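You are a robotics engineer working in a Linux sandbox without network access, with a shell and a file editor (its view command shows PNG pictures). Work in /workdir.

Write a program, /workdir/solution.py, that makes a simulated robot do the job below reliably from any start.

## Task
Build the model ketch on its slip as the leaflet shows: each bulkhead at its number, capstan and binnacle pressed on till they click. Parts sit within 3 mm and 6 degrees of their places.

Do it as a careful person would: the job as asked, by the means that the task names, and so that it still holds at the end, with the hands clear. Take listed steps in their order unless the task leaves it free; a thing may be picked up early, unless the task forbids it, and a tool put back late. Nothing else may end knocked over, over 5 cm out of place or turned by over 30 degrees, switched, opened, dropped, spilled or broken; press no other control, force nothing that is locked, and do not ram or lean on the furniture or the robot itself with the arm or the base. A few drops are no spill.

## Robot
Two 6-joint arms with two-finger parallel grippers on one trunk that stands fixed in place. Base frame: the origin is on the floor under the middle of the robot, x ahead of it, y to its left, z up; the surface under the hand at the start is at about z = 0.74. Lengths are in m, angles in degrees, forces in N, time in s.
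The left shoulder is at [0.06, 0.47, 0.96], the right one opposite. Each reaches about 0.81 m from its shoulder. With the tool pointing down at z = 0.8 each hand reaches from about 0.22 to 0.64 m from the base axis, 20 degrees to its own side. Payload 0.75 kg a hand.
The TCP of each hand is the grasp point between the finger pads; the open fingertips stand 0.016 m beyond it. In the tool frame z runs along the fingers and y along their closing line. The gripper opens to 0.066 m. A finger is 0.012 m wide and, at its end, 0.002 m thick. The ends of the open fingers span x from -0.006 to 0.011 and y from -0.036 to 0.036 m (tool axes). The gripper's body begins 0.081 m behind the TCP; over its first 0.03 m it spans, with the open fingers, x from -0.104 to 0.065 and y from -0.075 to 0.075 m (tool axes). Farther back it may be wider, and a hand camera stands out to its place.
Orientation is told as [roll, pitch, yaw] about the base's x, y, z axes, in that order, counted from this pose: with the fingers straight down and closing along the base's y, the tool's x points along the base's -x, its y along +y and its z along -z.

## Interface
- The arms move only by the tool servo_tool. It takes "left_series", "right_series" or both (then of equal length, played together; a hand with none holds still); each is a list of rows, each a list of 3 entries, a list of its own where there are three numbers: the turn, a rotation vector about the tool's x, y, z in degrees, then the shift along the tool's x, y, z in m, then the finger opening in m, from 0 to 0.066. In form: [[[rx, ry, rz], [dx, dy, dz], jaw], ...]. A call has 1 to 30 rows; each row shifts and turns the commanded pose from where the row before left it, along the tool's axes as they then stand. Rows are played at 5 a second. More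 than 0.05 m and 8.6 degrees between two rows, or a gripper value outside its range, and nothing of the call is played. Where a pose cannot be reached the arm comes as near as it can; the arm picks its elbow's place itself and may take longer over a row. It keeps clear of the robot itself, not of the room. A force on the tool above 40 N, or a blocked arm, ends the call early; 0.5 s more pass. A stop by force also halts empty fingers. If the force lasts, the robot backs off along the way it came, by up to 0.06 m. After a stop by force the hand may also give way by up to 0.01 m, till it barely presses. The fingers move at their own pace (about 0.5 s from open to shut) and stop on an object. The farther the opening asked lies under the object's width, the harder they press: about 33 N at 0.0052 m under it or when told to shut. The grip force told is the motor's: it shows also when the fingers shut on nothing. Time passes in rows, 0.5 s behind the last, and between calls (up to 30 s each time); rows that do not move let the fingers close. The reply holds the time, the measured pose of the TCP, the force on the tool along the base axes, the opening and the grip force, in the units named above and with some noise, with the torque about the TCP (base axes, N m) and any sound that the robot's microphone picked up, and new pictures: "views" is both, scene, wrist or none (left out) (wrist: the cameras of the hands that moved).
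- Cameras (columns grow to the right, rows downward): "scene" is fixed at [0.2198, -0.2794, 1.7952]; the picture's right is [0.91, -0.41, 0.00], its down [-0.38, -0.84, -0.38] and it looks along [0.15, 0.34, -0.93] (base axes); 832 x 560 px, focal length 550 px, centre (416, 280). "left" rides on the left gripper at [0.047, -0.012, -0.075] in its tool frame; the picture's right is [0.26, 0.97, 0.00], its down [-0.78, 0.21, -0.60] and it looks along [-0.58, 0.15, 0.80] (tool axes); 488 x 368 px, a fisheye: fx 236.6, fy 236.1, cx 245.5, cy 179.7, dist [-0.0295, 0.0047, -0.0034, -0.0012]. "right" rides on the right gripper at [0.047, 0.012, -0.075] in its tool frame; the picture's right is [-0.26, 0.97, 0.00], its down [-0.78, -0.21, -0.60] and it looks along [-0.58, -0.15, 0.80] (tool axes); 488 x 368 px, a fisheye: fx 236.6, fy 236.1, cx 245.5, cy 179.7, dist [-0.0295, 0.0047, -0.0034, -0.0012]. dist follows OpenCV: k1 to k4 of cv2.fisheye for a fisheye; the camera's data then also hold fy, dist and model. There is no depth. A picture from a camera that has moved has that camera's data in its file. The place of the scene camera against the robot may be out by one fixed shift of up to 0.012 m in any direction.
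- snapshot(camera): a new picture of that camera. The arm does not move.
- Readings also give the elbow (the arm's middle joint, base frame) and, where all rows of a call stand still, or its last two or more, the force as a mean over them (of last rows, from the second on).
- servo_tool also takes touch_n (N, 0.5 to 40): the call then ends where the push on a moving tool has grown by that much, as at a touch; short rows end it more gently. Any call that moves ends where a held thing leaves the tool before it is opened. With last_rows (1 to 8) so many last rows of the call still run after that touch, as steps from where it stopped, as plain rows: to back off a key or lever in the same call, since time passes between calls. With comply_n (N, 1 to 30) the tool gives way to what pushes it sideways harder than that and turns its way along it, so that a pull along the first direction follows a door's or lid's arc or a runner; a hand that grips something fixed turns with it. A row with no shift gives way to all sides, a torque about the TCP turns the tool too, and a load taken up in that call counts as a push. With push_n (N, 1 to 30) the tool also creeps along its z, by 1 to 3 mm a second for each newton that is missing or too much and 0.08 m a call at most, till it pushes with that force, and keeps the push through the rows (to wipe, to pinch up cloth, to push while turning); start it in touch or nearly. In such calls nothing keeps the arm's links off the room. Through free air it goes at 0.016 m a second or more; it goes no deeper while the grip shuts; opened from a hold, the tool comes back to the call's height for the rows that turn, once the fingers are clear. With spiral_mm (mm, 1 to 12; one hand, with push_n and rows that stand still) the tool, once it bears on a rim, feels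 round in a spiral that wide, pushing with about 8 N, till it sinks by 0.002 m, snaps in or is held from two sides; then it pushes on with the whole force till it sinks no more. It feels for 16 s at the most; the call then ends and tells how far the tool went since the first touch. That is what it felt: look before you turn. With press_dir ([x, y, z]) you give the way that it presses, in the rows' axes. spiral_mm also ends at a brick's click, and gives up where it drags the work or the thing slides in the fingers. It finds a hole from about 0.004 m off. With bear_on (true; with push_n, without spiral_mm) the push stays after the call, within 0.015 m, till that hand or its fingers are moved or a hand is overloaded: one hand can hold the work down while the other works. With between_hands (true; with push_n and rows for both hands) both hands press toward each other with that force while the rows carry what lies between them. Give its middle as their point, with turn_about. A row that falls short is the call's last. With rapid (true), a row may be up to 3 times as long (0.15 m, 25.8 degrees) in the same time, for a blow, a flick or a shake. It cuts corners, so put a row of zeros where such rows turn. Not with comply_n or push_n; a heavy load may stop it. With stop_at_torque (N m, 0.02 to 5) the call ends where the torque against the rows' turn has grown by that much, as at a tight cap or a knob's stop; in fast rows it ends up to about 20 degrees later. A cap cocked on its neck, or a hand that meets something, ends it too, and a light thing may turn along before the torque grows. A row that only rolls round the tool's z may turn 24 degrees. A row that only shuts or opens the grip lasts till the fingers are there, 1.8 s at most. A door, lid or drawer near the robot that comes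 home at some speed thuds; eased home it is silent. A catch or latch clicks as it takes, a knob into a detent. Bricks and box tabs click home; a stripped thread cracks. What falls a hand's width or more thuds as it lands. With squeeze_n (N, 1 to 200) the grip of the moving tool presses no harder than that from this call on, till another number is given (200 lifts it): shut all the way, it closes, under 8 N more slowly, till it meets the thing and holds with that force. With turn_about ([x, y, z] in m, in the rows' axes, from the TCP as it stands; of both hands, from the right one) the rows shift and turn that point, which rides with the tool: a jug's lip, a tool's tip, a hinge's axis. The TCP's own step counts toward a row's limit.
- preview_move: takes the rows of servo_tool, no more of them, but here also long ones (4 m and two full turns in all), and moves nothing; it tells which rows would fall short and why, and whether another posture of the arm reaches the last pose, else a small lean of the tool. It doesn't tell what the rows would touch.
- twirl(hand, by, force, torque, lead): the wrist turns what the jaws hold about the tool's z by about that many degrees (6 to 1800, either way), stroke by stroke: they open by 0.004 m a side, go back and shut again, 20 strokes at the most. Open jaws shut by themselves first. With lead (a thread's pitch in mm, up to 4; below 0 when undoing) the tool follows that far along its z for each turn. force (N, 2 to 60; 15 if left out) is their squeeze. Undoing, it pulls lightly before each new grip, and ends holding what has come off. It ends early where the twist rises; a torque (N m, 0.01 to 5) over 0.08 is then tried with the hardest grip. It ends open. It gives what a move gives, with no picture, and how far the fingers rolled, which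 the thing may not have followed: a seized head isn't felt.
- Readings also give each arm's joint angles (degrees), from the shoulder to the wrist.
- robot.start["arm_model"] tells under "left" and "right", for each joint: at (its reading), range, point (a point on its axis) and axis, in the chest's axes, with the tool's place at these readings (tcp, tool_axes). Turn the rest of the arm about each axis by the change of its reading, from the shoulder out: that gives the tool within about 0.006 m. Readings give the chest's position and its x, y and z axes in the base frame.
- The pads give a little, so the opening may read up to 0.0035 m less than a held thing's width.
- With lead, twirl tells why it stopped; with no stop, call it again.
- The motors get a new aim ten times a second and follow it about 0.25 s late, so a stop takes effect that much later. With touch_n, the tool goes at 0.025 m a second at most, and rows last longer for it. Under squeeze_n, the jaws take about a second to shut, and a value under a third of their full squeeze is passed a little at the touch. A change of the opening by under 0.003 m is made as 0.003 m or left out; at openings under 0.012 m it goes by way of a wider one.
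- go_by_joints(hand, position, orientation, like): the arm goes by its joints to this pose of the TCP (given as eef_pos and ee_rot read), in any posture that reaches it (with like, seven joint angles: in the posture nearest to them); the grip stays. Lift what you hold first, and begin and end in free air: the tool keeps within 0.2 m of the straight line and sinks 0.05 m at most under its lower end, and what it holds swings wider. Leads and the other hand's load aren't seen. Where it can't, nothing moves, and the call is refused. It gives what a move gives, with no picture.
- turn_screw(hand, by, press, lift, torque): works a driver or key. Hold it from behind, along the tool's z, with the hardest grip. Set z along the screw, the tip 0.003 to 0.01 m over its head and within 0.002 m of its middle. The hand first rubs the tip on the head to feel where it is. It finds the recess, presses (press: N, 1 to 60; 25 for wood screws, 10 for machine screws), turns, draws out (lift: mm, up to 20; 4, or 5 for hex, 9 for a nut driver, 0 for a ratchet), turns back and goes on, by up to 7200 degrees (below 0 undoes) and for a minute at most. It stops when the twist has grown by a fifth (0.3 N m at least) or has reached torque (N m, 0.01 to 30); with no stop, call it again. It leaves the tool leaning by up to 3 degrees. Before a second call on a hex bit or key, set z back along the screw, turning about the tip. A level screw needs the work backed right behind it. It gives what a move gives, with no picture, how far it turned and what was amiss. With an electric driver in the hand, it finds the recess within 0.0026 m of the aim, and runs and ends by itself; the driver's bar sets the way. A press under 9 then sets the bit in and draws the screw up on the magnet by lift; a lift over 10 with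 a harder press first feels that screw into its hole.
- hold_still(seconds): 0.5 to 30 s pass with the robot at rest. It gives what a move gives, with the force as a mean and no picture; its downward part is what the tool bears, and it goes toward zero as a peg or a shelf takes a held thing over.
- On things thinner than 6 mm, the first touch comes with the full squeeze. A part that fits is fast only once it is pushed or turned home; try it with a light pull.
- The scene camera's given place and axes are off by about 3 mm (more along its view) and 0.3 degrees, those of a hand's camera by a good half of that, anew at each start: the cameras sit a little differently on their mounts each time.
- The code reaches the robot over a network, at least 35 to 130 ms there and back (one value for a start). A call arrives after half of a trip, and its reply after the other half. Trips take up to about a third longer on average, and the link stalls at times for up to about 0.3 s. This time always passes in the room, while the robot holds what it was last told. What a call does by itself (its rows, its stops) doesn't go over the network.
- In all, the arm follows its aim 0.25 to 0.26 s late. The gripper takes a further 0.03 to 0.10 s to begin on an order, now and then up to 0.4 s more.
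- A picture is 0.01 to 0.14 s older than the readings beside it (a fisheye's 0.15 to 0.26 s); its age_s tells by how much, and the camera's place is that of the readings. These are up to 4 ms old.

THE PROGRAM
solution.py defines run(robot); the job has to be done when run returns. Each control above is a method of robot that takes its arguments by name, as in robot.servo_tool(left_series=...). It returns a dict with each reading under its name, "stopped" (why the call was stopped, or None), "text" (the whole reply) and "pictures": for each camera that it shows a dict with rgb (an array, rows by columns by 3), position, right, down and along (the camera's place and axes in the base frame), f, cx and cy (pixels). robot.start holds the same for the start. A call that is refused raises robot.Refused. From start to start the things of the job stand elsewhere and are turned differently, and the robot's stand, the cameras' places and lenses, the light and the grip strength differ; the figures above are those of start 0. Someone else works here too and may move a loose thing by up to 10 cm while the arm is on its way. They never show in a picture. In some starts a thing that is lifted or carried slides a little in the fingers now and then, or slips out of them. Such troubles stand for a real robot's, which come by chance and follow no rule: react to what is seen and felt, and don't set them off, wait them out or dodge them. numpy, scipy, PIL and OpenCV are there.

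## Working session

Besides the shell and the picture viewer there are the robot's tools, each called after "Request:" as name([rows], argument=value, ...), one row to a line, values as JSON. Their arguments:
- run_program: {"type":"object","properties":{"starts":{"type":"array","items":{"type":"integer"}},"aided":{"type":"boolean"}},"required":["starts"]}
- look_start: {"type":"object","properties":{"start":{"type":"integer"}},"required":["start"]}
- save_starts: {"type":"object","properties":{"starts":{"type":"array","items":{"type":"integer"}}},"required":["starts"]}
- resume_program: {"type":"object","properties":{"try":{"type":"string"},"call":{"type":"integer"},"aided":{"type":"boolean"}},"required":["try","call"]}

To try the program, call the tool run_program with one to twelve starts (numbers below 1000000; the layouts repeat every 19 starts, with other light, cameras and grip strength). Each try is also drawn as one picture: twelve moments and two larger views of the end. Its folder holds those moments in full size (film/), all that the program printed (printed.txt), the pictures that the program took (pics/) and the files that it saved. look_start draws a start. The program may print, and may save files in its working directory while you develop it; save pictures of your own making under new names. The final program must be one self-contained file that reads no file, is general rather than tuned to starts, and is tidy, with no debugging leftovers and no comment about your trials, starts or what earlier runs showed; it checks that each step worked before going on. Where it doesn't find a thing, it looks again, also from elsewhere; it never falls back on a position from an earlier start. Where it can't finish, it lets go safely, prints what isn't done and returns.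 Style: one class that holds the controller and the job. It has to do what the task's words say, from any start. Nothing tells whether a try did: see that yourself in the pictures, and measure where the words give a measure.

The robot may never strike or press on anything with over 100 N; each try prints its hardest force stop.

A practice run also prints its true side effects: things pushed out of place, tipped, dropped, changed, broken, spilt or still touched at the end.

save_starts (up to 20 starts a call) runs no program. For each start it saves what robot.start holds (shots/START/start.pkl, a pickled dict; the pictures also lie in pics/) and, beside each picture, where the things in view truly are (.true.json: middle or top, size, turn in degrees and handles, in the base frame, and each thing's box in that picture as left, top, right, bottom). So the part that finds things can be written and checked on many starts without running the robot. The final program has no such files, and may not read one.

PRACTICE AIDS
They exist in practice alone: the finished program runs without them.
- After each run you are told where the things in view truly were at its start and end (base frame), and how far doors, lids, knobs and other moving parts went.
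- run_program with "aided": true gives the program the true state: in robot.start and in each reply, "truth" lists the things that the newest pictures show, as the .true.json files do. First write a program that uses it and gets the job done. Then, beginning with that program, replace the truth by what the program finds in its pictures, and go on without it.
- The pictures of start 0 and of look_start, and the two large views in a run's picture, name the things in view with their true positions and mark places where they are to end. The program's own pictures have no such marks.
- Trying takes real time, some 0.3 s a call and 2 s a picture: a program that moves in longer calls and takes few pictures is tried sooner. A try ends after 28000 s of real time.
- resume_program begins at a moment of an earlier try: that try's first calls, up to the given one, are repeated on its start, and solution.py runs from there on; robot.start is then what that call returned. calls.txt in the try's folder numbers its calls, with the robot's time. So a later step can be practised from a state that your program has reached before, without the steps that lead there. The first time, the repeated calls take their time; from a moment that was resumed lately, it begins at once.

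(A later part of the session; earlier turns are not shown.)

```bash
cd /workdir && cat src/kit.py src/seek.py
```

```text
# ---------------------------------------------------------------- the kit
# Sizes in mm. Each thing's frame has its origin in the middle of its foot, z up and x toward the bow.

TABLE = 0.74
MAT = 8
STATIONS = 116 - 42.0 * np.arange(7)
HALF_BEAMS = (25, 40, 49, 53, 51, 45, 35)
RACK_PLACES = 44.0 * np.arange(-3, 4)
KEEL_TOP, DECK_TOP, HATCH_TOP = 85.7, 4.0, 16.2
BOW_PIN, STERN_PIN = 95.0, -115.0
FORE_STEP, AFT_STEP = 53.0, -73.0
SIDE_VIEW = (X, Z, -Y)
NUMBER_COLOURS = ('red', 'orange', 'yellow', 'green', 'blue', 'purple', 'white')


def pin(x, radius, foot, top):
    return lathe([(radius, foot), (radius, top - 2.7), (0.56 * radius, top)], x, 0, 12, True)


def rounded(half_x, half_y, radius):
    angle = np.radians([0, 30, 60, 90])
    corner = np.c_[half_x - radius + radius * np.cos(angle), half_y - radius + radius * np.sin(angle)]
    return np.r_[corner, corner[::-1] * (-1, 1), -corner, corner[::-1] * (1, -1)]


def slip_shape():
    top, low = KEEL_TOP, 59.8
    body = [(-157, low), (-157, 54.5), (-147, 16), (137, 16), (155.5, 50.5), (157.4, low)]
    stem = [(166.2, 101.8), (153.2, 101.8), (149.1, top)]
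    slots = [(x + side * half, z) for x in STATIONS
             for side, half, z in ((1, 4.3, top), (1, 3.07, top - 2.5), (1, 3.07, low),
                                   (-1, 3.07, low), (-1, 3.07, top - 2.5), (-1, 4.3, top))]
    ends = np.r_[152.5, STATIONS, -160.4]
    teeth = [rectangle(a + 3.4, b - 3.4, low, top) for a, b in zip(ends[1:], ends)]
    pieces = [box(-189.6, 189.6, -50.15, 50.15, 0, 16),
              prism(body[1:5] + stem + slots + [(-157, top)], -2.91, 2.91, SIDE_VIEW,
                    [body, stem + [body[-1], (149.1, low)]] + teeth)]
    for side in (-1, 1):
        pieces += [mark(rectangle(x - 12.14, x + 12.14, side * 23.77, side * 48.05), 16) for x in STATIONS]
        pieces += [box(-151, 139.7, side * 2.91, side * 4.0, 16, 29.1), box(-151, 139.7, side * 2.91, side * 18.1, 16, 17.4)]
        pieces += [box(x - 8.86, x + 8.86, side * 2.91, side * 8.8, 52, top) for x in (FORE_STEP, AFT_STEP)]
    return join(*pieces, pin(BOW_PIN, 2.5, top, 101), pin(STERN_PIN, 2.5, top, 101))


def rack_shape():
    ribs = [box(x + side * 3.45, x + side * 9.6, -35.1, 35.1, MAT, 20.4) for x in RACK_PLACES for side in (-1, 1)]
    return join(prism(rounded(159.8, 79.7, 6), 0, MAT), *ribs)


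def board_shape():
    return join(prism(rounded(164.8, 109.7, 6), 0, MAT), box(72, 148, -81, -55, MAT, 30))


def bench_room():
    """The bench's slab, the wall at its left end, and the room that the leaflet, the cloths and the next bench take up."""
    leaflet = prism([(-45, 0), (110, 280), (400, 280), (400, 0)], -240, 220, SIDE_VIEW)
    return join(box(-900, 900, -1200, 700, -50, 0), box(-900, 900, 592, 700, 0, 900), leaflet,
                box(30, 400, -600, 600, 0, 55), box(-150, 400, -1200, -630, 0, 140))


def bulkhead_shape(beam):
    side = [(3.1, 24), (3.1, 3), (4.5, 0), (12, 0), (0.56 * beam, 11.6), (0.924 * beam, 34.7), (beam, 50)]
    wing = side[1:] + [(3.1, 50)]
    parts = [wing, [(-y, z) for y, z in wing], rectangle(-4, 4, 24, 50)]
    plate = prism(side + [(-y, z) for y, z in side[::-1]], -3.1, 3.1, (Y, Z, X), parts)
    tabs = [mark(rectangle(-12, 12, 27.7, 50), 3.1, (Y, Z, face)) for face in (X, -X)]
    return join(plate, *tabs, mark(rectangle(-3.1, 3.1, -12, 12), 50))


def deck_shape():
    side = [(149.4, 3), (137, 13.3), *zip(STATIONS, HALF_BEAMS), (-155, 29)]
    holes = [mark(circle(x, 0, r), DECK_TOP) for x, r in ((STERN_PIN, 2.8), (BOW_PIN, 3.4), (AFT_STEP, 5.3), (FORE_STEP, 5.3))]
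    pins = [pin(x, 2.8, DECK_TOP, 13.2) for x in (-49, -27)] + [pin(x, 2.3, HATCH_TOP, 23.5) for x in (7, 29)]
    return join(prism(side + [(x, -y) for x, y in side[::-1]], 0, DECK_TOP),
                box(-0.8, 37.2, -15, 15, DECK_TOP, HATCH_TOP), *holes, *pins)


def cabin_shape():
    roof = [(20.6, 22.5), (-20.6, 22.5)] + [(20.6 * y, 26.4 - 2.5 * y * y) for y in np.linspace(-1, 1, 7)]
    portholes = [mark(circle(x, 12.7, 2.9, 10), 19, (X, Z, face)) for x in (-12, 0, 12) for face in (Y, -Y)]
    return join(box(-21, 21, -19, 19, 0, 22.5), prism(roof, -22.7, 22.7, (Y, Z, X)), *portholes)


def dinghy_shape():
    angle = np.arange(24) * np.pi / 12
    along, across = np.cos(angle), np.sign(np.sin(angle)) * np.abs(np.sin(angle)) ** 1.34
    rings = [np.c_[a * along, b * across, np.full(24, z)]
             for a, b, z in ((23.4, 12.1, 0), (24, 12.55, 3), (23.6, 12.4, 7), (22.9, 10.4, 11), (21, 4.4, 15.6))]
    return join(loft(rings, True), box(-20.8, 20.8, -0.9, 0.9, 15.6, 16))


def capstan_shape():
    profile = [(11, 0), (11, 3.7), (7.6, 7), (7.2, 18), (10.9, 18.01), (10.9, 24), (5.5, 25.5), (0.5, 26)]
    return join(lathe(profile), mark(circle(0, 0, 3.4), 0, (Y, X, -Z)))


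def binnacle_shape():
    profile = [(9, 0), (9, 3), (6.7, 3.01), (6.7, 20.2), (8.9, 20.21), (8.9, 24), (7.6, 28), (5.1, 30.8), (0.5, 32.1)]
    return join(lathe(profile), mark(circle(0, 0, 2.5), 0, (Y, X, -Z)))


def mast_shape(height, collar):
    return join(lathe([(5, 0), (5, 60), (4.5, collar), (3.4, height)], count=16),
                lathe([(8.2, collar - 1.4), (8.2, collar + 1.4)], count=16))


def coat(colour, shape, count=24, key=False, outlined=False):
    """Points of one colour, spread over a shape's faces. A key is a spot to search for; an outlined coat is not
    surrounded by its colour."""
    faces = [(b.corners[hull.simplices], hull.equations[:, :3]) for b in shape.blocks for hull in [ConvexHull(b.corners)]]
    corners, normals = (np.concatenate(v) for v in zip(*faces))
    area = np.linalg.norm(np.cross(corners[:, 1] - corners[:, 0], corners[:, 2] - corners[:, 0]), axis=1)
    for b in shape.blocks:
        area[((corners.mean(1) + 0.1 * MM * normals) @ b.normals.T + b.offsets < 0).all(1)] = 0
    face = np.searchsorted(np.cumsum(area), (np.arange(count) + 0.5) / count * area.sum())
    points = np.einsum('nk,nkd->nd', np.random.default_rng(0).dirichlet((1, 1, 1), count), corners[face])
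    corners = corners.reshape(-1, 3)
    corners = corners[ConvexHull(corners).vertices]
    return Record(colour=colour, points=points, normals=normals[face], corners=corners[::len(corners) // 50 + 1], key=key,
                  outlined=outlined, centre=(corners.min(0) + corners.max(0)) / 2, size=np.median(np.ptp(corners, axis=0)))


def make_coats():
    """The colours by which each thing is found."""
    def mat(x, y, *more):
        rim = [box(-x, x, side * (y - 9), side * y, 7, 8) for side in (-1, 1)] + [box(side * (x - 7), side * x, -y, y, 7, 8) for side in (-1, 1)]
        return [coat('mat', join(*rim), 120, True, True), *more]

    def mast(height, collar):
        return [coat('spar', lathe([(4.5, 0), (3.4, height)], count=8), 60, outlined=True),
                coat('white', lathe([(8.2, collar - 1.4), (8.2, collar + 1.4)], count=8), 16, True)]

    squares = [coat(colour, box(x - 11, x + 11, side * 25, side * 47, 15.9, 16), 12, colour in ('red', 'blue'))
               for x, colour in zip(STATIONS, NUMBER_COLOURS) for side in (-1, 1)]
    coats = {'slip': squares + [coat('brown', box(side * 160, side * 188, -48, 48, 15.9, 16), 40) for side in (-1, 1)],
             'rack': mat(159.8, 79.7, coat('wood', join(*[box(x - 9, x + 9, -34, 34, 20, 20.4) for x in RACK_PLACES]), 40)),
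             'board': mat(164.8, 109.7, coat('wood', box(72, 148, -81, -55, 29.9, 30))),
             'deck': [coat('mahogany', box(-0.8, 37.2, -15, 15, DECK_TOP, HATCH_TOP), 40, True, True),
                      coat('wood', Record(blocks=deck_shape().blocks[:1]), 120, outlined=True)],
             'capstan': [coat('iron', capstan_shape(), 80, True, True)],
             'binnacle': [coat('brass', binnacle_shape(), 80, True, True)],
             'cabin': [coat('white', box(-22.7, 22.7, -20.4, 20.4, 25.9, 26), 80, True, True),
                       coat('mahogany', box(-21, 21, -18.8, 18.8, 0, 22), 30, True)],
             'dinghy': [coat('white', Record(blocks=dinghy_shape().blocks[:1]), 80, True, True)],
             'short mast': mast(136, 106.2), 'tall mast': mast(186, 142.9)}
    for k, (colour, beam) in enumerate(zip(NUMBER_COLOURS, HALF_BEAMS)):
        legs = [box(-3.1, 3.1, side * 5, side * 0.5 * beam, 14, 26) for side in (-1, 1)]
        wings = [box(-3.1, 3.1, side * 14, side * 0.9 * beam, 36, 48) for side in (-1, 1)]
        coats[f'bulkhead {k + 1}'] = [coat(colour, box(-3.1, 3.1, -12, 12, 27.7, 50), 48, True, True), coat('wood', join(*legs, *wings), 30)]
    return coats


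def pinches(point, closing, width, tilts, depths, cost=0.0):
    """Grasps as (pose, width, cost). They close along a line through a point; the hand is tilted about that line,
    and the fingertips reach by one of the depths beyond the point."""
    grasps = []
    for tilt in tilts:
        along = turn(closing * tilt * DEG) @ -Z
        for across in (closing, -closing):
            axes = np.column_stack([np.cross(across, along), across, along])
            unseen = 0.3 * (axes[:2, 0] @ point[:2] > 0)
            grasps += [(pose((point + along * (depth - FINGERTIP / MM)) * MM, axes), width * MM,
                        cost + unseen + 0.6 * (min(abs(tilt), 90) / 60) ** 2 + 0.06 * (depths[0] - depth))
                       for depth in depths]
    return grasps


def stances(shape, downs):
    """The poses in which a shape lies on a level top with one of these directions down."""
    corners = np.concatenate([b.corners for b in shape.blocks])
    tips = [Rotation.align_vectors([-Z], [down])[0].as_matrix() for down in downs]
    middle = (corners.min(0) + corners.max(0)) / 2
    return np.array([pose(np.r_[-(tip @ middle)[:2], -(corners @ tip[2]).min()], tip) for tip in tips])


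def make_kit():
    """The bases and the parts, the parts in the leaflet's order."""
    tilts, steep = (0, 12, 25, 35, 45), (0, 15, 28, 40, 52, 65, 78, 90, 110, 135)
    both = tilts + tuple(-tilt for tilt in tilts[1:])

    def kind(shape, grasps=(), turns=1, host=None, x=0, z=0, entry=0, downs=(-Z,), clicks=False, twin=None):
        """A thing looks the same in so many turns about its z; a part goes down by entry into its seat on the host.
        Turned over by twin, it looks much the same."""
        turns = np.array([flat_pose(0, 0, 0, 2 * np.pi * k / turns) for k in range(turns)])
        poses, widths, costs = map(np.array, zip(*grasps or [(np.eye(4), 0, 0)]))
        return dict(shape=shape, solid=solid(shape.blocks), turns=turns, stances=stances(shape, downs), host=host,
                    grasps=Record(poses=turns[:, None] @ poses, widths=widths, costs=costs),
                    seat=pose((x * MM, 0, z * MM)), entry=entry * MM, clicks=clicks, twin=twin)

    def bulkhead(x, beam):
        grasps = [grasp for y in (18, 25) if y < beam - 6
                  for grasp in pinches((0, y, 41), X, 6, (10, 0, -15, -25, -35, -45), (8, 5), 0.02 * (y - 18))]
        return kind(bulkhead_shape(beam), grasps, 2, 'slip', x, KEEL_TOP - 50, 50, (X, -X))

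    def fitting(shape, head, width, x):
        grasps = pinches((0, 0, head), Y, width, steep, (11, 8, 5))
        return kind(shape, grasps, 16, 'slip', x, KEEL_TOP + DECK_TOP, 12, (-Z, X, -X, Z), True,
                    pose(Z * shape.a[:, 2].max(), turn(X * np.pi)))

    def mast(height, collar, x):
        grasps = pinches((0, 0, collar + 15), Y, 8.4, steep, (12,)) + pinches((0, 0, collar - 24), Y, 9.4, steep[3:], (12,))
        return kind(mast_shape(height, collar), grasps, 16, 'deck', x, 56 - KEEL_TOP, 34, (X, -X))

    handles = ((11, 6), (-31, 6), (FORE_STEP, 17.7), (AFT_STEP, 17.7))
    kit = {'bench': dict(kind(bench_room()), shape=mark(rectangle(-395.8, 395.8, -596.6, 596.6), 0)),
           'slip': kind(slip_shape(), [g for x, w in handles for g in pinches((x, 0, 78), Y, w, both, (12, 7), abs(x) / 60)]),
           'rack': kind(rack_shape(), [g for x in RACK_PLACES for g in pinches((x, 0, 17), X, 19, both, (7, 4), abs(x) / 100)]),
           'board': kind(board_shape(), twin=flat_pose(0, 0, 0, np.pi))}
    kit |= {f'bulkhead {k + 1}': bulkhead(x, beam) for k, (x, beam) in enumerate(zip(STATIONS, HALF_BEAMS))}
    hatch = pinches((18, 0, 12), Y, 30, both, (6, 3)) + pinches((18, 0, 12), X, 38, both, (6, 3))
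    roof = pinches((0, 0, 24), Y, 40.8, tilts, (12, 7)) + pinches((0, 0, 24), X, 45.4, tilts, (12, 7))
    kit['deck'] = kind(deck_shape(), hatch, 1, 'slip', 0, KEEL_TOP, 16, twin=flat_pose(36 * MM, 0, 0, np.pi))
    kit['capstan'] = fitting(capstan_shape(), 20, 22, BOW_PIN)
    kit['binnacle'] = fitting(binnacle_shape(), 23, 18, STERN_PIN)
    kit['cabin'] = kind(cabin_shape(), roof, 2, 'deck', -38, DECK_TOP, 10, (-Z, X, Y, Z), twin=flat_pose(0, 0, 0, np.pi / 2))
    kit['dinghy'] = kind(dinghy_shape(), pinches((0, 0, 6), Y, 25.5, tilts, (4, 2, 0)), 2, 'deck', 18, HATCH_TOP, 8, (-Z, Z))
    kit['short mast'] = mast(136, 106.2, AFT_STEP)
    kit['tall mast'] = mast(186, 142.9, FORE_STEP)
    coats = make_coats()
    return {name: dict(fields, coats=coats.get(name, ())) for name, fields in kit.items()}


# ---------------------------------------------------------------- finding things by their colours
# A colour is given against the bench's wood, in logarithms, by its ranges of red less green, blue less green and brightness.

PALETTE = {'wood': ((0.0, 0.14), (-0.28, -0.06), (-1.0, 0.2)), 'mat': ((-0.5, -0.3), (0.0, 0.13), (-1.0, -0.2)),
           'brown': ((0.16, 0.26), (-0.15, -0.02), (-0.7, 0.0)), 'mahogany': ((0.18, 0.4), (-0.28, 0.1), (-1.7, -0.55)),
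           'iron': ((-0.18, 0.0), (0.1, 0.3), (-1.8, -0.55)), 'brass': ((-0.25, 0.3), (-1.2, -0.42), (-1.5, 0.3)),
           'spar': ((0.12, 0.27), (-0.38, -0.19), (-0.9, 0.1)), 'white': ((-0.14, -0.05), (0.14, 0.25), (-0.25, 0.7)),
           'red': ((0.5, 0.95), (0.0, 0.2), (-1.1, 0.0)), 'orange': ((0.27, 0.42), (-0.62, -0.33), (-1.2, 0.0)),
           'yellow': ((-0.04, 0.1), (-1.15, -0.5), (-1.2, 0.1)), 'green': ((-0.85, -0.45), (-0.4, -0.18), (-1.1, -0.2)),
           'blue': ((-0.85, -0.4), (0.42, 0.65), (-1.0, 0.1)), 'purple': ((0.05, 0.25), (0.5, 0.9), (-1.0, 0.0))}


def grid_points(*axes):
    return np.stack(np.meshgrid(*axes, indexing='ij'), -1).reshape(-1, len(axes))


def balance(view):
    """Express a picture's colours against the wood in it, and note where it shows nothing but the hands."""
    pixels = project(view, grid_points(np.arange(0.25, 0.65, 0.01), np.arange(-0.6, 0.6, 0.01), [TABLE]))
    shades = np.log(sample(view.smooth, pixels[in_picture(view, pixels)]) + 10)
    red, green, blue = shades.T
    wood = shades[(0 < red - green) & (red - green < 0.3) & (0.08 < green - blue) & (green - blue < 0.6) & (green > 4)]
    tones = np.log(view.smooth + 10) - (np.median(wood, 0) if len(wood) > 20 else np.log([170, 148, 115]))
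    view.tones = np.dstack([tones[..., 0] - tones[..., 1], tones[..., 2] - tones[..., 1], tones.mean(2)]).astype(np.float32)
    height, width = view.rgb.shape[:2]
    pixels = grid_points(np.arange(1.5, height, 4), np.arange(1.5, width, 4))[:, ::-1]
    far = view.pose[:3, 3] + pixel_rays(view, pixels) * (0.2 if view.fisheye else 1.1)
    free = (in_picture(view, pixels, 2) & in_sight(view, far)).reshape(height // 4, width // 4)
    view.free = cv2.resize(free.astype(np.float32), (width, height))


def colour_map(view, colour):
    """How much each pixel looks like a colour of the palette."""
    if colour not in view.maps:
        if not hasattr(view, 'tones'):
            balance(view)
        miss = (view.tones - np.clip(view.tones, *np.float32(PALETTE[colour]).T)) / np.float32((0.05, 0.05, 0.15))
        view.maps[colour] = np.exp(-np.sum(miss ** 2, 2) / 2) * view.free + 0.25 * (1 - view.free)
    return view.maps[colour]


def spots(views, key, points, taken, count):
    """Those of the points where the pictures best show a spot of the key's colour and size; taken are coats of
    other things, as arrays of corners."""
    score = 0
    for view in views:
        shown = colour_map(view, key.colour) * view.free
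        for corners in taken:
            outline = cv2.convexHull(np.clip(project(view, corners), -1e4, 1e4).astype(np.int32))
            cv2.polylines(cv2.fillConvexPoly(shown, outline, 0), [outline], True, 0, 5)
        width = 0.3 * key.size * view.focal[0] / np.linalg.norm(points.mean(0) - view.pose[:3, 3])
        shown = cv2.GaussianBlur(shown, (0, 0), width) - key.outlined * (key.size < 0.1) * cv2.GaussianBlur(shown, (0, 0), 2.5 * width)
        pixels = project(view, points)
        score = score + np.sqrt(np.maximum(sample(shown, pixels), 0) * in_picture(view, pixels))
    found = []
    while len(found) < count and score.max() > 0.1:
        found.append(points[score.argmax()])
        score = score * (np.linalg.norm(points - found[-1], axis=1) > min(0.6 * key.size, 0.03))
    return found


def coat_scores(views, coats, poses):
    """How well the pictures' colours agree with a thing at each of the poses; at most 1."""
    axes, origins = poses[:, :3, :3], poses[:, None, :3, 3]
    angles = np.arange(12) * np.pi / 6
    total = weights = 1e-6
    for view, coat in ((view, coat) for view in views for coat in coats):
        def shown(points):
            return sample(colour_map(view, coat.colour), project(view, points @ axes.transpose(0, 2, 1) + origins))

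        sight = unit((view.pose[:3, 3] - origins) @ axes - coat.centre)
        facing = np.clip(3 * np.sum(coat.normals * sight, 2), 0, 1)
        score = np.sum(facing * shown(coat.points), 1) / (facing.sum(1) + 1e-6)
        if coat.outlined:
            first = unit(np.cross(sight, (0.5, 0.6, 0.7)))
            ways = np.cos(angles)[:, None] * first + np.sin(angles)[:, None] * np.cross(sight, first)
            margin = 1.5 * MM + 0.04 * coat.size + 0.8 * np.linalg.norm(origins - view.pose[:3, 3], axis=2, keepdims=True) / view.focal[0]
            ring = coat.corners[np.argmax(ways @ coat.corners.T, 2)] + margin * ways
            score = score - shown(np.concatenate([ring, (ring + np.roll(ring, 1, 1)) / 2], 1)).mean(1)
        weight = np.minimum(facing.mean(1), 0.25) * (2 if coat.key else 1)
        total, weights = total + weight * score, weights + weight
    return total / weights


def scatter(thing, poses, spread, random):
    """The poses, each shifted and turned about the thing's middle by a random step of the spread."""
    steps, out = random.normal(size=(len(poses), spread.shape[1])) @ spread.T, poses.copy()
    out[:, :3, :3] = Rotation.from_rotvec(steps[:, 3:]).as_matrix() @ poses[:, :3, :3]
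    out[:, :3, 3] += steps[:, :3] + (poses - out)[:, :3, :3] @ thing.solid.centre
    return out


def climb(views, thing, poses, spread, keep):
    """Take the poses whose colours agree best and improve them by random steps; gives them best first, with their scores."""
    random = np.random.default_rng(0)
    poses = poses[np.argsort(-coat_scores(views, thing.coats, poses))[:keep]]
    for scale in (1, 1, 0.6, 0.6, 0.35, 0.2):
        trials = scatter(thing, np.repeat(poses, 24, 0), scale * spread, random)
        trials[::24] = poses
        scores = coat_scores(views, thing.coats, trials).reshape(-1, 24)
        poses, scores = trials[scores.argmax(1) + 24 * np.arange(len(scores))], scores.max(1)
    return poses[np.argsort(-scores)], np.sort(scores)[::-1]


def distinct(thing, poses, shift, angle):
    """The indices of the poses that are not like an earlier one."""
    kept = []
    for k, T in enumerate(poses):
        alike = (np.trace((T @ thing.turns)[:, :3, :3] @ poses[j, :3, :3].T, axis1=1, axis2=2).max() > 1 + 2 * np.cos(angle)
                 and np.linalg.norm(apply(T, thing.solid.centre) - apply(poses[j], thing.solid.centre)) < shift for j in kept)
        if not any(alike):
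            kept.append(k)
    return kept


def poses_at(point, key, tips, count):
    """Poses that put a key's middle at the point, with the thing tipped in the given ways and turned in so many."""
    yaws = np.array([turn(Z * 2 * np.pi * k / count) for k in range(count)])
    return [pose(point - axes @ key.centre, axes) for tip in tips for axes in yaws @ tip]


def play_of(shift, angle):
    """A spread of shifts along the base's axes and turns about them."""
    return swing(np.eye(4), np.zeros(3), shift, angle)


def recognise(views, thing, poses, spread, others):
    """Fit a thing's edges from each of the poses; gives the fit whose edges and colours agree best."""
    def ranked(starts, reaches, spacing):
        fits = []
        for T in starts:
            about = spread.copy()
            about[:3] += np.cross(spread[3:].T, -T[:3, :3] @ thing.solid.centre).T
            fits.append(fit_shape(views, thing.shape, T, about, others, reaches, spacing=spacing))
        for fit, score in zip(fits, coat_scores(views, thing.coats, np.array([fit.pose for fit in fits]))):
            fit.score = score
        return sorted(fits, key=lambda fit: -fit.merit - 0.3 * fit.score)

    poses = np.array([fit.pose for fit in ranked(poses, (8, 5), 4.0)])
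    poses = poses[distinct(thing, poses, 3 * MM, 10 * DEG)[:5]]
    if thing.twin is not None:
        poses = np.r_[poses, poses[:2] @ thing.twin]
    ranking = ranked(poses, (5, 3, 2, 2), 2.5)
    ranking[0].rest = ranking[1:]
    return ranking[0]
```

```bash
cd /workdir && cat src/world.py src/move.py
```

```text
class KetchBuilder:
    """Builds the ketch: keeps an estimate of the arms, cameras and things, plans the moves and does the job."""

    def __init__(self, robot):
        self.robot = robot
        self.cov = np.zeros((0, 0))
        self.nodes = []
        self.clicks = 0
        self.arms = {name: self.add_arm(name) for name in ('left', 'right')}
        self.read(robot.start)
        self.scene = self.add_node(name='scene', arm=None)
        self.put(self.scene, None, make_view(robot.start['pictures']['scene']).told, 8 * MM, 0.3 * DEG)
        self.things = {name: self.add_node(name=name, known=False, lost=True, home=None, clicked=False, sights=(), **kind)
                       for name, kind in make_kit().items()}
        self.bench, self.slip, self.rack, self.board, *self.parts = self.things.values()

    # ------------------------------------------------------------ the estimate
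    # Cameras and things hang on an arm, on one another or on the room. One Kalman filter holds the errors of them all
    # and of the arms' joint readings, so every picture of a known thing also calibrates the arm that took it.

    def add_node(self, size=6, **fields):
        slots = np.arange(size) + len(self.cov)
        self.cov = np.pad(self.cov, (0, size))
        self.nodes.append(Record(slots=slots, parent=None, local=np.eye(4), **fields))
        return self.nodes[-1]

    def add_arm(self, name):
        start = self.robot.start
        model, chest = start['arm_model'][name], np.array(start['chest position'])
        arm = self.add_node(12, name=name, shoulder=chest + model['point'][1], errors=np.zeros((2, 6)), q=None,
                            aim=None, synced=False, jaw=WIDEST, held=None)
        self.cov[arm.slots, arm.slots] = np.r_[JOINT_OFFSETS, JOINT_WOBBLE] ** 2
        lens = make_view(start['pictures'][name])
        arm.mount = inverse(read_pose(start[name + '_eef_pos'], start[name + '_ee_rot'])) @ lens.told
        arm.camera = self.add_node(name=name, arm=arm, lens=lens)
        self.put(arm.camera, arm, arm.mount, 1.5 * MM, 0.2 * DEG)
        return arm

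    def read(self, reply):
        """Take in the readings of a reply."""
        for name, arm in self.arms.items():
            self.set_joints(arm, read_pose(reply[name + '_eef_pos'], reply[name + '_ee_rot']))
            arm.width = reply[name + '_width']
        self.reply = reply
        self.clicks += 'snap' in reply['text'] or 'click' in reply['text']

    def set_joints(self, arm, tool):
        """The part of a joint's error that depends on the posture is forgotten as the arm moves."""
        q = solve_joints(arm.shoulder, tool)
        kept = 1.0 if arm.q is None else np.exp(-np.linalg.norm(q - arm.q) / (60 * DEG))
        slots = arm.slots[6:]
        self.cov[slots] *= kept
        self.cov[:, slots] *= kept
        self.cov[slots, slots] += (1 - kept ** 2) * JOINT_WOBBLE ** 2
        arm.errors[1] *= kept
        arm.q = q

    @staticmethod
    def joints(arm):
        """The true joint angles."""
        return arm.q + arm.errors.sum(0)

    def place(self, node):
        if node is None:
            return np.eye(4)
        if hasattr(node, 'shoulder'):
            return arm_frames(node.shoulder, self.joints(node)).tool
        return self.place(node.parent) @ node.local

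    def put(self, node, parent, local, shift, angle):
        """Start a node's estimate afresh; shift and angle are its standard deviations in the parent's axes."""
        node.parent, node.local, node.known, node.lost = parent, local, True, False
        self.cov[node.slots] = self.cov[:, node.slots] = 0
        self.loosen(node, shift, angle)

    def hang(self, node, parent, shift, angle):
        """Hang a node on another parent, where it is."""
        self.put(node, parent, inverse(self.place(parent)) @ self.place(node), shift, angle)

    def loosen(self, node, shift, angle, pivot=None):
        """Allow that the node has shifted, and turned about a point of its parent; a round thing's spin never shows."""
        spread = swing(node.local, node.local[:3, 3] if pivot is None else pivot, shift, angle)
        if len(getattr(node, 'turns', ())) > 2:
            spread[3:] -= np.outer(node.local[:3, 2], node.local[:3, 2] @ spread[3:])
        self.cov[np.ix_(node.slots, node.slots)] += spread @ spread.T

    def motions(self, node, point):
        """How each of the filter's errors shifts and turns a point that rides on the node."""
        out = np.zeros((6, len(self.cov)))
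        while node is not None:
            if hasattr(node, 'shoulder'):
                frames = arm_frames(node.shoulder, self.joints(node))
                out[:, node.slots] = np.tile(np.c_[np.cross(frames.axes, point - frames.points), frames.axes].T, 2)
            else:
                axes = self.place(node.parent)[:3, :3]
                out[:3, node.slots[:3]] = out[3:, node.slots[3:]] = axes
                out[:3, node.slots[3:]] = np.cross(axes.T, point - self.place(node)[:3, 3]).T
            node = node.parent
        return out

    def correct(self, errors):
        for node in self.nodes:
            if hasattr(node, 'shoulder'):
                node.errors += errors[node.slots].reshape(2, 6)
            else:
                node.local = nudged(node.local, errors[node.slots])

    # ------------------------------------------------------------ looking

    def known(self, *but):
        return [thing for thing in self.things.values() if thing.known and not any(thing is other for other in but)]

    def shapes(self, *but):
        return [(thing.shape, self.place(thing)) for thing in self.known(self.bench, *but)]

    def take_view(self, camera, picture):
        view = make_view(picture)
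        view.camera = camera
        if camera.arm:
            self.set_joints(camera.arm, view.told @ inverse(camera.arm.mount))
        return view

    def set_screens(self, view):
        """Bring the view's pose up to date and note what the hands hide in it."""
        view.pose = self.place(view.camera)
        view.screens = [(hand_screen(round(arm.width, 3), arm is view.camera.arm), self.place(arm)) for arm in self.arms.values()]

    def measure(self, view, thing, least=0.5):
        """Fit a thing to a picture and, if it fits, let the filter learn from it."""
        for final in (False, True):
            self.set_screens(view)
            prior = self.place(thing)
            motions = self.motions(thing, prior[:3, 3]) - self.motions(view.camera, prior[:3, 3])
            cov = motions @ self.cov @ motions.T + np.diag(MODEL_ERROR ** 2)
            fit = match_shape(view, thing.shape, prior, np.linalg.cholesky(cov), self.shapes(thing))
            fit.good = fit.count >= 15 and fit.share >= least
            if not fit.good:
                return fit
            gain, step = self.cov @ motions.T @ np.linalg.inv(cov), difference(fit.pose, prior)
            self.correct(gain @ step)
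            if final or np.linalg.norm(step[3:]) < 1.5 * DEG:
                self.cov -= gain @ (cov - fit.cov) @ gain.T
                self.cov = (self.cov + self.cov.T) / 2
                self.set_screens(view)
                return fit

    def snap(self, camera):
        return self.take_view(camera, self.robot.snapshot(camera=camera.name)['pictures'][camera.name])

    def observe(self, view, *things):
        """Measure things and what they stand on; tells for each whether it was seen (None: out of sight)."""
        chain = []
        for thing in things:
            line = []
            while thing is not None and not hasattr(thing, 'shoulder'):
                line, thing = [thing] + line, thing.parent
            chain += [link for link in line if not any(link is other for other in chain)]
        fits = {thing.name: self.measure(view, thing) for thing in chain}
        return {name: True if fit.good else False if fit.count >= 30 else None for name, fit in fits.items()}

    # ------------------------------------------------------------ moving
    # The joints have friction, so each trails the motors' aim by a lead that depends on the way it last moved.

    def other(self, arm):
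        return self.arms['left' if arm.name == 'right' else 'right']

    def play(self, arm, aims, rest=1, stride=0.045, **options):
        """Lead the motors' aim through these poses, then let the arm come to rest."""
        rows, jaw = [], float(np.clip(arm.jaw, 0, WIDEST))
        for aim in aims:
            step = difference(aim, arm.aim)
            count = int(max(np.linalg.norm(step[:3]) / stride, np.linalg.norm(step[3:]) / (8 * DEG))) + 1
            for _ in range(count):
                shift, angle = (step / count).reshape(2, 3) @ arm.aim[:3, :3]
                rows.append([(angle / DEG).tolist(), shift.tolist(), jaw])
                arm.aim = nudged(arm.aim, step / count)
        rows += [[[0, 0, 0], [0, 0, 0], jaw]] * rest
        for first in range(0, len(rows), 30):
            self.read(self.robot.servo_tool(**{arm.name + '_series': rows[first:first + 30]}, **options))
            if self.reply['stopped'] or 'out of reach' in self.reply['text']:
                arm.aim, arm.synced = arm_frames(arm.shoulder, arm.q).tool, False
                raise RuntimeError(f"the {arm.name} arm stopped short: {self.reply['stopped'] or 'out of reach'}")

    def sync(self, arm):
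        """Rows are steps from the motors' aim, which a move by joints makes known."""
        if not arm.synced:
            arm.aim, arm.synced = arm_frames(arm.shoulder, arm.q + joint_leads(arm.q)[0] / 2).tool, True
            angles = Rotation.from_matrix(arm.aim[:3, :3] @ FINGERS_DOWN).as_euler('xyz', degrees=True)
            self.read(self.robot.go_by_joints(hand=arm.name, position=arm.aim[:3, 3].tolist(), orientation=angles.tolist(),
                                              like=list(self.reply[arm.name + '_joint angles'])))

    def follow(self, arm, path, **options):
        """Move through true joint angles, with the leads that the joints need."""
        here, lead, aims = self.joints(arm), solve_joints(arm.shoulder, arm.aim) - arm.q, []
        for q in path:
            lead, here = np.clip(lead + 8 * (q - here), *joint_leads(q)), q
            aims.append(arm_frames(arm.shoulder, q - arm.errors.sum(0) + lead).tool)
        self.play(arm, aims, **options)

    def glide(self, arm, *goals, pace=0.012, **options):
        """Move the tool along straight lines, by pace in each row."""
        here, path = self.place(arm), []
        for goal in goals:
            step = difference(goal, here)
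            count = int((np.linalg.norm(step[:3]) + 0.15 * np.linalg.norm(step[3:])) / pace) + 1
            path += [nudged(here, step * k / count) for k in range(1, count + 1)] + [goal]
            here = goal
        self.follow(arm, solve_joints(arm.shoulder, np.array(path)), **options)

    def set_jaw(self, arm, opening, **options):
        if opening != arm.jaw:
            arm.jaw = opening
            self.play(arm, [], rest=2, **options)

    def bodies(self, arm, q=None, opening=None):
        """The hand, the forearm and what the hand holds, as (solid, pose)."""
        frames = arm_frames(arm.shoulder, self.joints(arm) if q is None else q)
        held = [(arm.held.solid, frames.tool @ arm.held.local)] if arm.held else []
        return hand_bodies(frames.tool, arm.width if opening is None else opening) + [(HAND[3], frames.forearm)] + held

    def obstacles(self, *but):
        """The room and the things that no hand holds."""
        held = [arm.held for arm in self.arms.values()]
        return [(thing.solid, self.place(thing)) for thing in self.known(*but, *held)] + [(STAND, np.eye(4))]

    def raised(self, arm, q, shift):
        """The posture with the tool shifted, and drawn in as far as it takes to stay within reach."""
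        tool = shifted(arm_frames(arm.shoulder, q).tool, shift)
        inward = -np.array([np.cos(q[0]), np.sin(q[0]), 0])
        postures = solve_joints(arm.shoulder, np.array([shifted(tool, inward * k * 0.02) for k in range(8)]))
        return np.clip(postures[np.argmax(joint_room(postures) > 0)], JOINT_LOW, JOINT_HIGH)

    def find_route(self, arm, end, obstacles, margin=0.022):
        """Postures to pass on the way to the end, with straight moves of the joints between them."""
        start = self.joints(arm)
        tight = [(q, clearance(self.bodies(arm, q), obstacles, margin)) for q in (start, end)]
        tight = [(q, gap) for q, gap in tight if gap < margin]

        def free(q):
            need = min([margin] + [gap - 2 * MM + 0.2 * sweep(arm.shoulder, q, near) for near, gap in tight])
            return clearance(self.bodies(arm, q), obstacles, margin, need) >= need

        def ways_out(q):
            back = -arm_frames(arm.shoulder, q).tool[:3, 2]
            shifts = [Z * 0.04, Z * 0.09, Z * 0.16, Z * 0.24, back * 0.07, back * 0.14, back * 0.1 + Z * 0.1]
            return [self.raised(arm, q, shift) for shift in shifts]

        @lru_cache(maxsize=None)
        def length(a, b):
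            return sweep(arm.shoulder, stops[a], stops[b])

        @lru_cache(maxsize=None)
        def passable(a, b):
            shares = np.linspace(1, 0, int(length(a, b) / 0.02) + 2, endpoint=False)
            return all(free(stops[a] + share * (stops[b] - stops[a])) for k in (0, 2, 1, 3) for share in shares[k::4])

        folded = [np.r_[q[0], REST[1:5], q[5]] for q in (start, end)]
        stops = [start, *ways_out(start), folded[0], folded[1], *ways_out(end), end]
        last, half = len(stops) - 1, len(stops) // 2
        routes = [sorted({0, a, b, last}) for a in range(half) for b in range(half, last + 1)]
        for route in sorted(routes, key=lambda route: sum(map(length, route, route[1:])) + 0.03 * len(route)):
            if all(map(passable, route, route[1:])):
                return [stops[k] for k in route[1:]]
        return None

    def travel(self, arm, goal):
        """Bring the arm to a posture, or its tool to a pose, keeping clear of everything."""
        self.sync(arm)
        end, other = goal if goal.ndim == 1 else solve_joints(arm.shoulder, goal), self.other(arm)
        route = None
        if clearance(self.bodies(arm, end), self.bodies(other), 0.03) >= 0.03:
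            route = self.find_route(arm, end, self.obstacles() + self.bodies(other))
        if route is None and not self.resting(other) and goal is not REST:
            self.rest(other)
            route = self.find_route(arm, end, self.obstacles() + self.bodies(other))
        if route is None:
            raise RuntimeError(f'no free way for the {arm.name} arm')
        here, path = self.joints(arm), []
        for q in route:
            count = int(max(sweep(arm.shoulder, here, q) / 0.045, np.linalg.norm(q - here) / (7 * DEG))) + 2
            path += list(np.linspace(here, q, count + 1)[1:]) + [q]
            here = q
        self.follow(arm, path)

    def resting(self, arm):
        return np.abs(self.joints(arm) - REST).max() < 8 * DEG

    def rest(self, arm):
        if not self.resting(arm):
            self.travel(arm, REST)

    # ------------------------------------------------------------ fine moves
    # They come in from above and from one side, so that no joint has to turn back through its friction.

    def tool_for(self, arm, node, goal):
        """The pose of the tool that brings the node, which is the arm or rides on it, to the goal."""
        return goal if node is arm else goal @ inverse(node.local)

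    def drifts(self, arm):
        """The outward direction, and how far the wrist goes that way for its descent when only the shoulder, or only
        the elbow, bends."""
        q = self.joints(arm)
        points, outward = arm_frames(arm.shoulder, q).points, np.array([np.cos(q[0]), np.sin(q[0]), 0])
        return outward, *[(points[4] - point)[2] / ((points[4] - point) @ outward) for point in points[1:3]]

    def close_in(self, arm, node, goal, height, angle=0.6 * DEG):
        """Bring the node to the given height over the goal."""
        tool = self.tool_for(arm, node, goal)
        outward, shoulder, elbow = self.drifts(arm)
        slope = -outward * (max((shoulder + elbow) / 2, -0.3) if shoulder > 0.03 else 0.3) - 0.3 * np.cross(Z, outward)
        self.glide(arm, shifted(tool, Z * (height + 0.034) + slope * 0.027), shifted(tool, Z * (height + 0.02) + slope * 0.014))
        for _ in range(3):
            error = difference(tool, self.place(arm))[3:]
            if np.linalg.norm(error) < angle:
                break
            self.play(arm, [nudged(arm.aim, np.r_[0, 0, 0, error])])
        while self.height(node, goal) > height + 0.4 * MM:
            left = self.height(node, goal) - height
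            step = min(left, 3.5 * MM if left > 7 * MM else 2.5 * MM)
            self.step_down(arm, node, shifted(goal, slope * max(left - step - 4 * MM, 0)), step)
            if self.lag(arm) > 7 * MM:
                raise RuntimeError(f'the {arm.name} hand met something on its way down')

    def height(self, node, goal):
        return self.place(node)[2, 3] - goal[2, 3]

    @staticmethod
    def lag(arm):
        """How far the arm is held back from going down; it pushes with about 1 N for each mm."""
        free = arm_frames(arm.shoulder, arm.q + np.r_[0, joint_leads(arm.q)[1][1], -0.4 * DEG, 0, 0, 0]).tool
        return free[2, 3] - arm.aim[2, 3]

    def step_down(self, arm, node, goal, step, gain=0.8):
        """One step down that also steers the node over the goal."""
        miss = gain * (goal[:3, 3] - self.place(node)[:3, 3]) * (1, 1, 0)
        outward, _, elbow = self.drifts(arm)
        miss += outward * max(min(elbow, 0) * step - miss @ outward, 0)
        self.play(arm, [shifted(arm.aim, miss - Z * step)], rest=0, stride=5 * MM)

    def lower(self, arm, node, goal, height, push, step=3 * MM, gain=0.6):
        """Go down to a height over the goal, unless the arm is held back by push; tells whether it got there."""
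        while self.height(node, goal) > height + 0.4 * MM:
            if self.lag(arm) > push:
                return False
            self.step_down(arm, node, goal, min(step, self.height(node, goal) - height + 0.4 * MM), gain)
        return True

    def ease(self, arm):
        """Stop pushing down."""
        if self.lag(arm) > 3 * MM:
            self.play(arm, [shifted(arm.aim, Z * (self.lag(arm) - 2 * MM))], rest=0, stride=8 * MM)

    # ------------------------------------------------------------ choosing where to look from

    def viewpoint(self, arm, point, things, sights=(), ranges=(0.13, 0.18, 0.25), avoid=(), along=np.zeros(3)):
        """A posture from which the arm's camera sees much of the things at the point; if it can, it looks along the
        given line and not along any of the earlier sights."""
        lens, mount, other = arm.camera.lens, arm.camera.local, self.other(arm)
        azimuth, rise, reach = (v.ravel() for v in np.meshgrid(np.arange(0, 360, 20) * DEG, np.radians([18, 33, 50, 70]), ranges))
        sight = -np.c_[np.cos(azimuth) * np.cos(rise), np.sin(azimuth) * np.cos(rise), np.sin(rise)]
        ahead = unit(Z * 0.17 - mount[:3, 3])
        own = np.array([unit(np.cross(Y, ahead)), np.cross(ahead, unit(np.cross(Y, ahead))), ahead])
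        level = unit(np.cross(Z, sight))
        roll = np.arange(8)[:, None, None] * np.pi / 4
        first = np.cos(roll) * level + np.sin(roll) * np.cross(sight, level)
        tools = np.tile(np.eye(4), (8, len(sight), 1, 1))
        tools[..., :3, :3] = np.stack([first, np.cross(sight, first), np.broadcast_to(sight, first.shape)], -1) @ own
        tools[..., :3, 3] = point - sight * reach[:, None] - tools[..., :3, :3] @ mount[:3, 3]
        q = solve_joints(arm.shoulder, tools)
        cost = 0.15 * np.linalg.norm(q - self.joints(arm), axis=-1) + sum(2.5 * (sight @ s) ** 2 for s in sights)
        cost -= 2 * np.minimum(np.abs(sight @ along), 0.75) + np.minimum(np.sin(rise), 0.7)
        cost = np.where(joint_room(q - arm.errors.sum(0)) > 4 * DEG, cost, np.inf)
        obstacles = self.obstacles() + self.bodies(other) + list(avoid)
        options = []
        for k in np.argsort(cost.min(0) + np.log(reach)):
            rolls = (r for r in np.argsort(cost[:, k]) if np.isfinite(cost[r, k]))
            r = next((r for r in rolls if clearance(self.bodies(arm, q[r, k]), obstacles, 0.03, 0.03) >= 0.03), None)
            if r is not None:
                lens.pose = tools[r, k] @ mount
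                lens.screens = [(hand_screen(arm.jaw, True), tools[r, k]), (hand_screen(round(other.width, 3), False), self.place(other))]
                worth = 0.0 if things else -np.log(reach[k])
                for thing in things:
                    place = self.place(thing)
                    edges = edge_points(lens, thing.shape, place, self.shapes(thing), 6)
                    near = np.exp(-(np.linalg.norm(apply(place, edges.points) - point, axis=1) / 0.08) ** 2)
                    worth += np.log(near.sum() + 1)
                options.append((cost[r, k] - worth, r, k))
                if len(options) == 20:
                    break
        if not options:
            raise RuntimeError(f'the {arm.name} camera has nowhere to look from')
        return q[min(options)[1:]]

    def sight(self, camera, point):
        return unit(point - self.place(camera)[:3, 3])

    def middle(self, thing):
        return apply(self.place(thing), thing.solid.centre)
```

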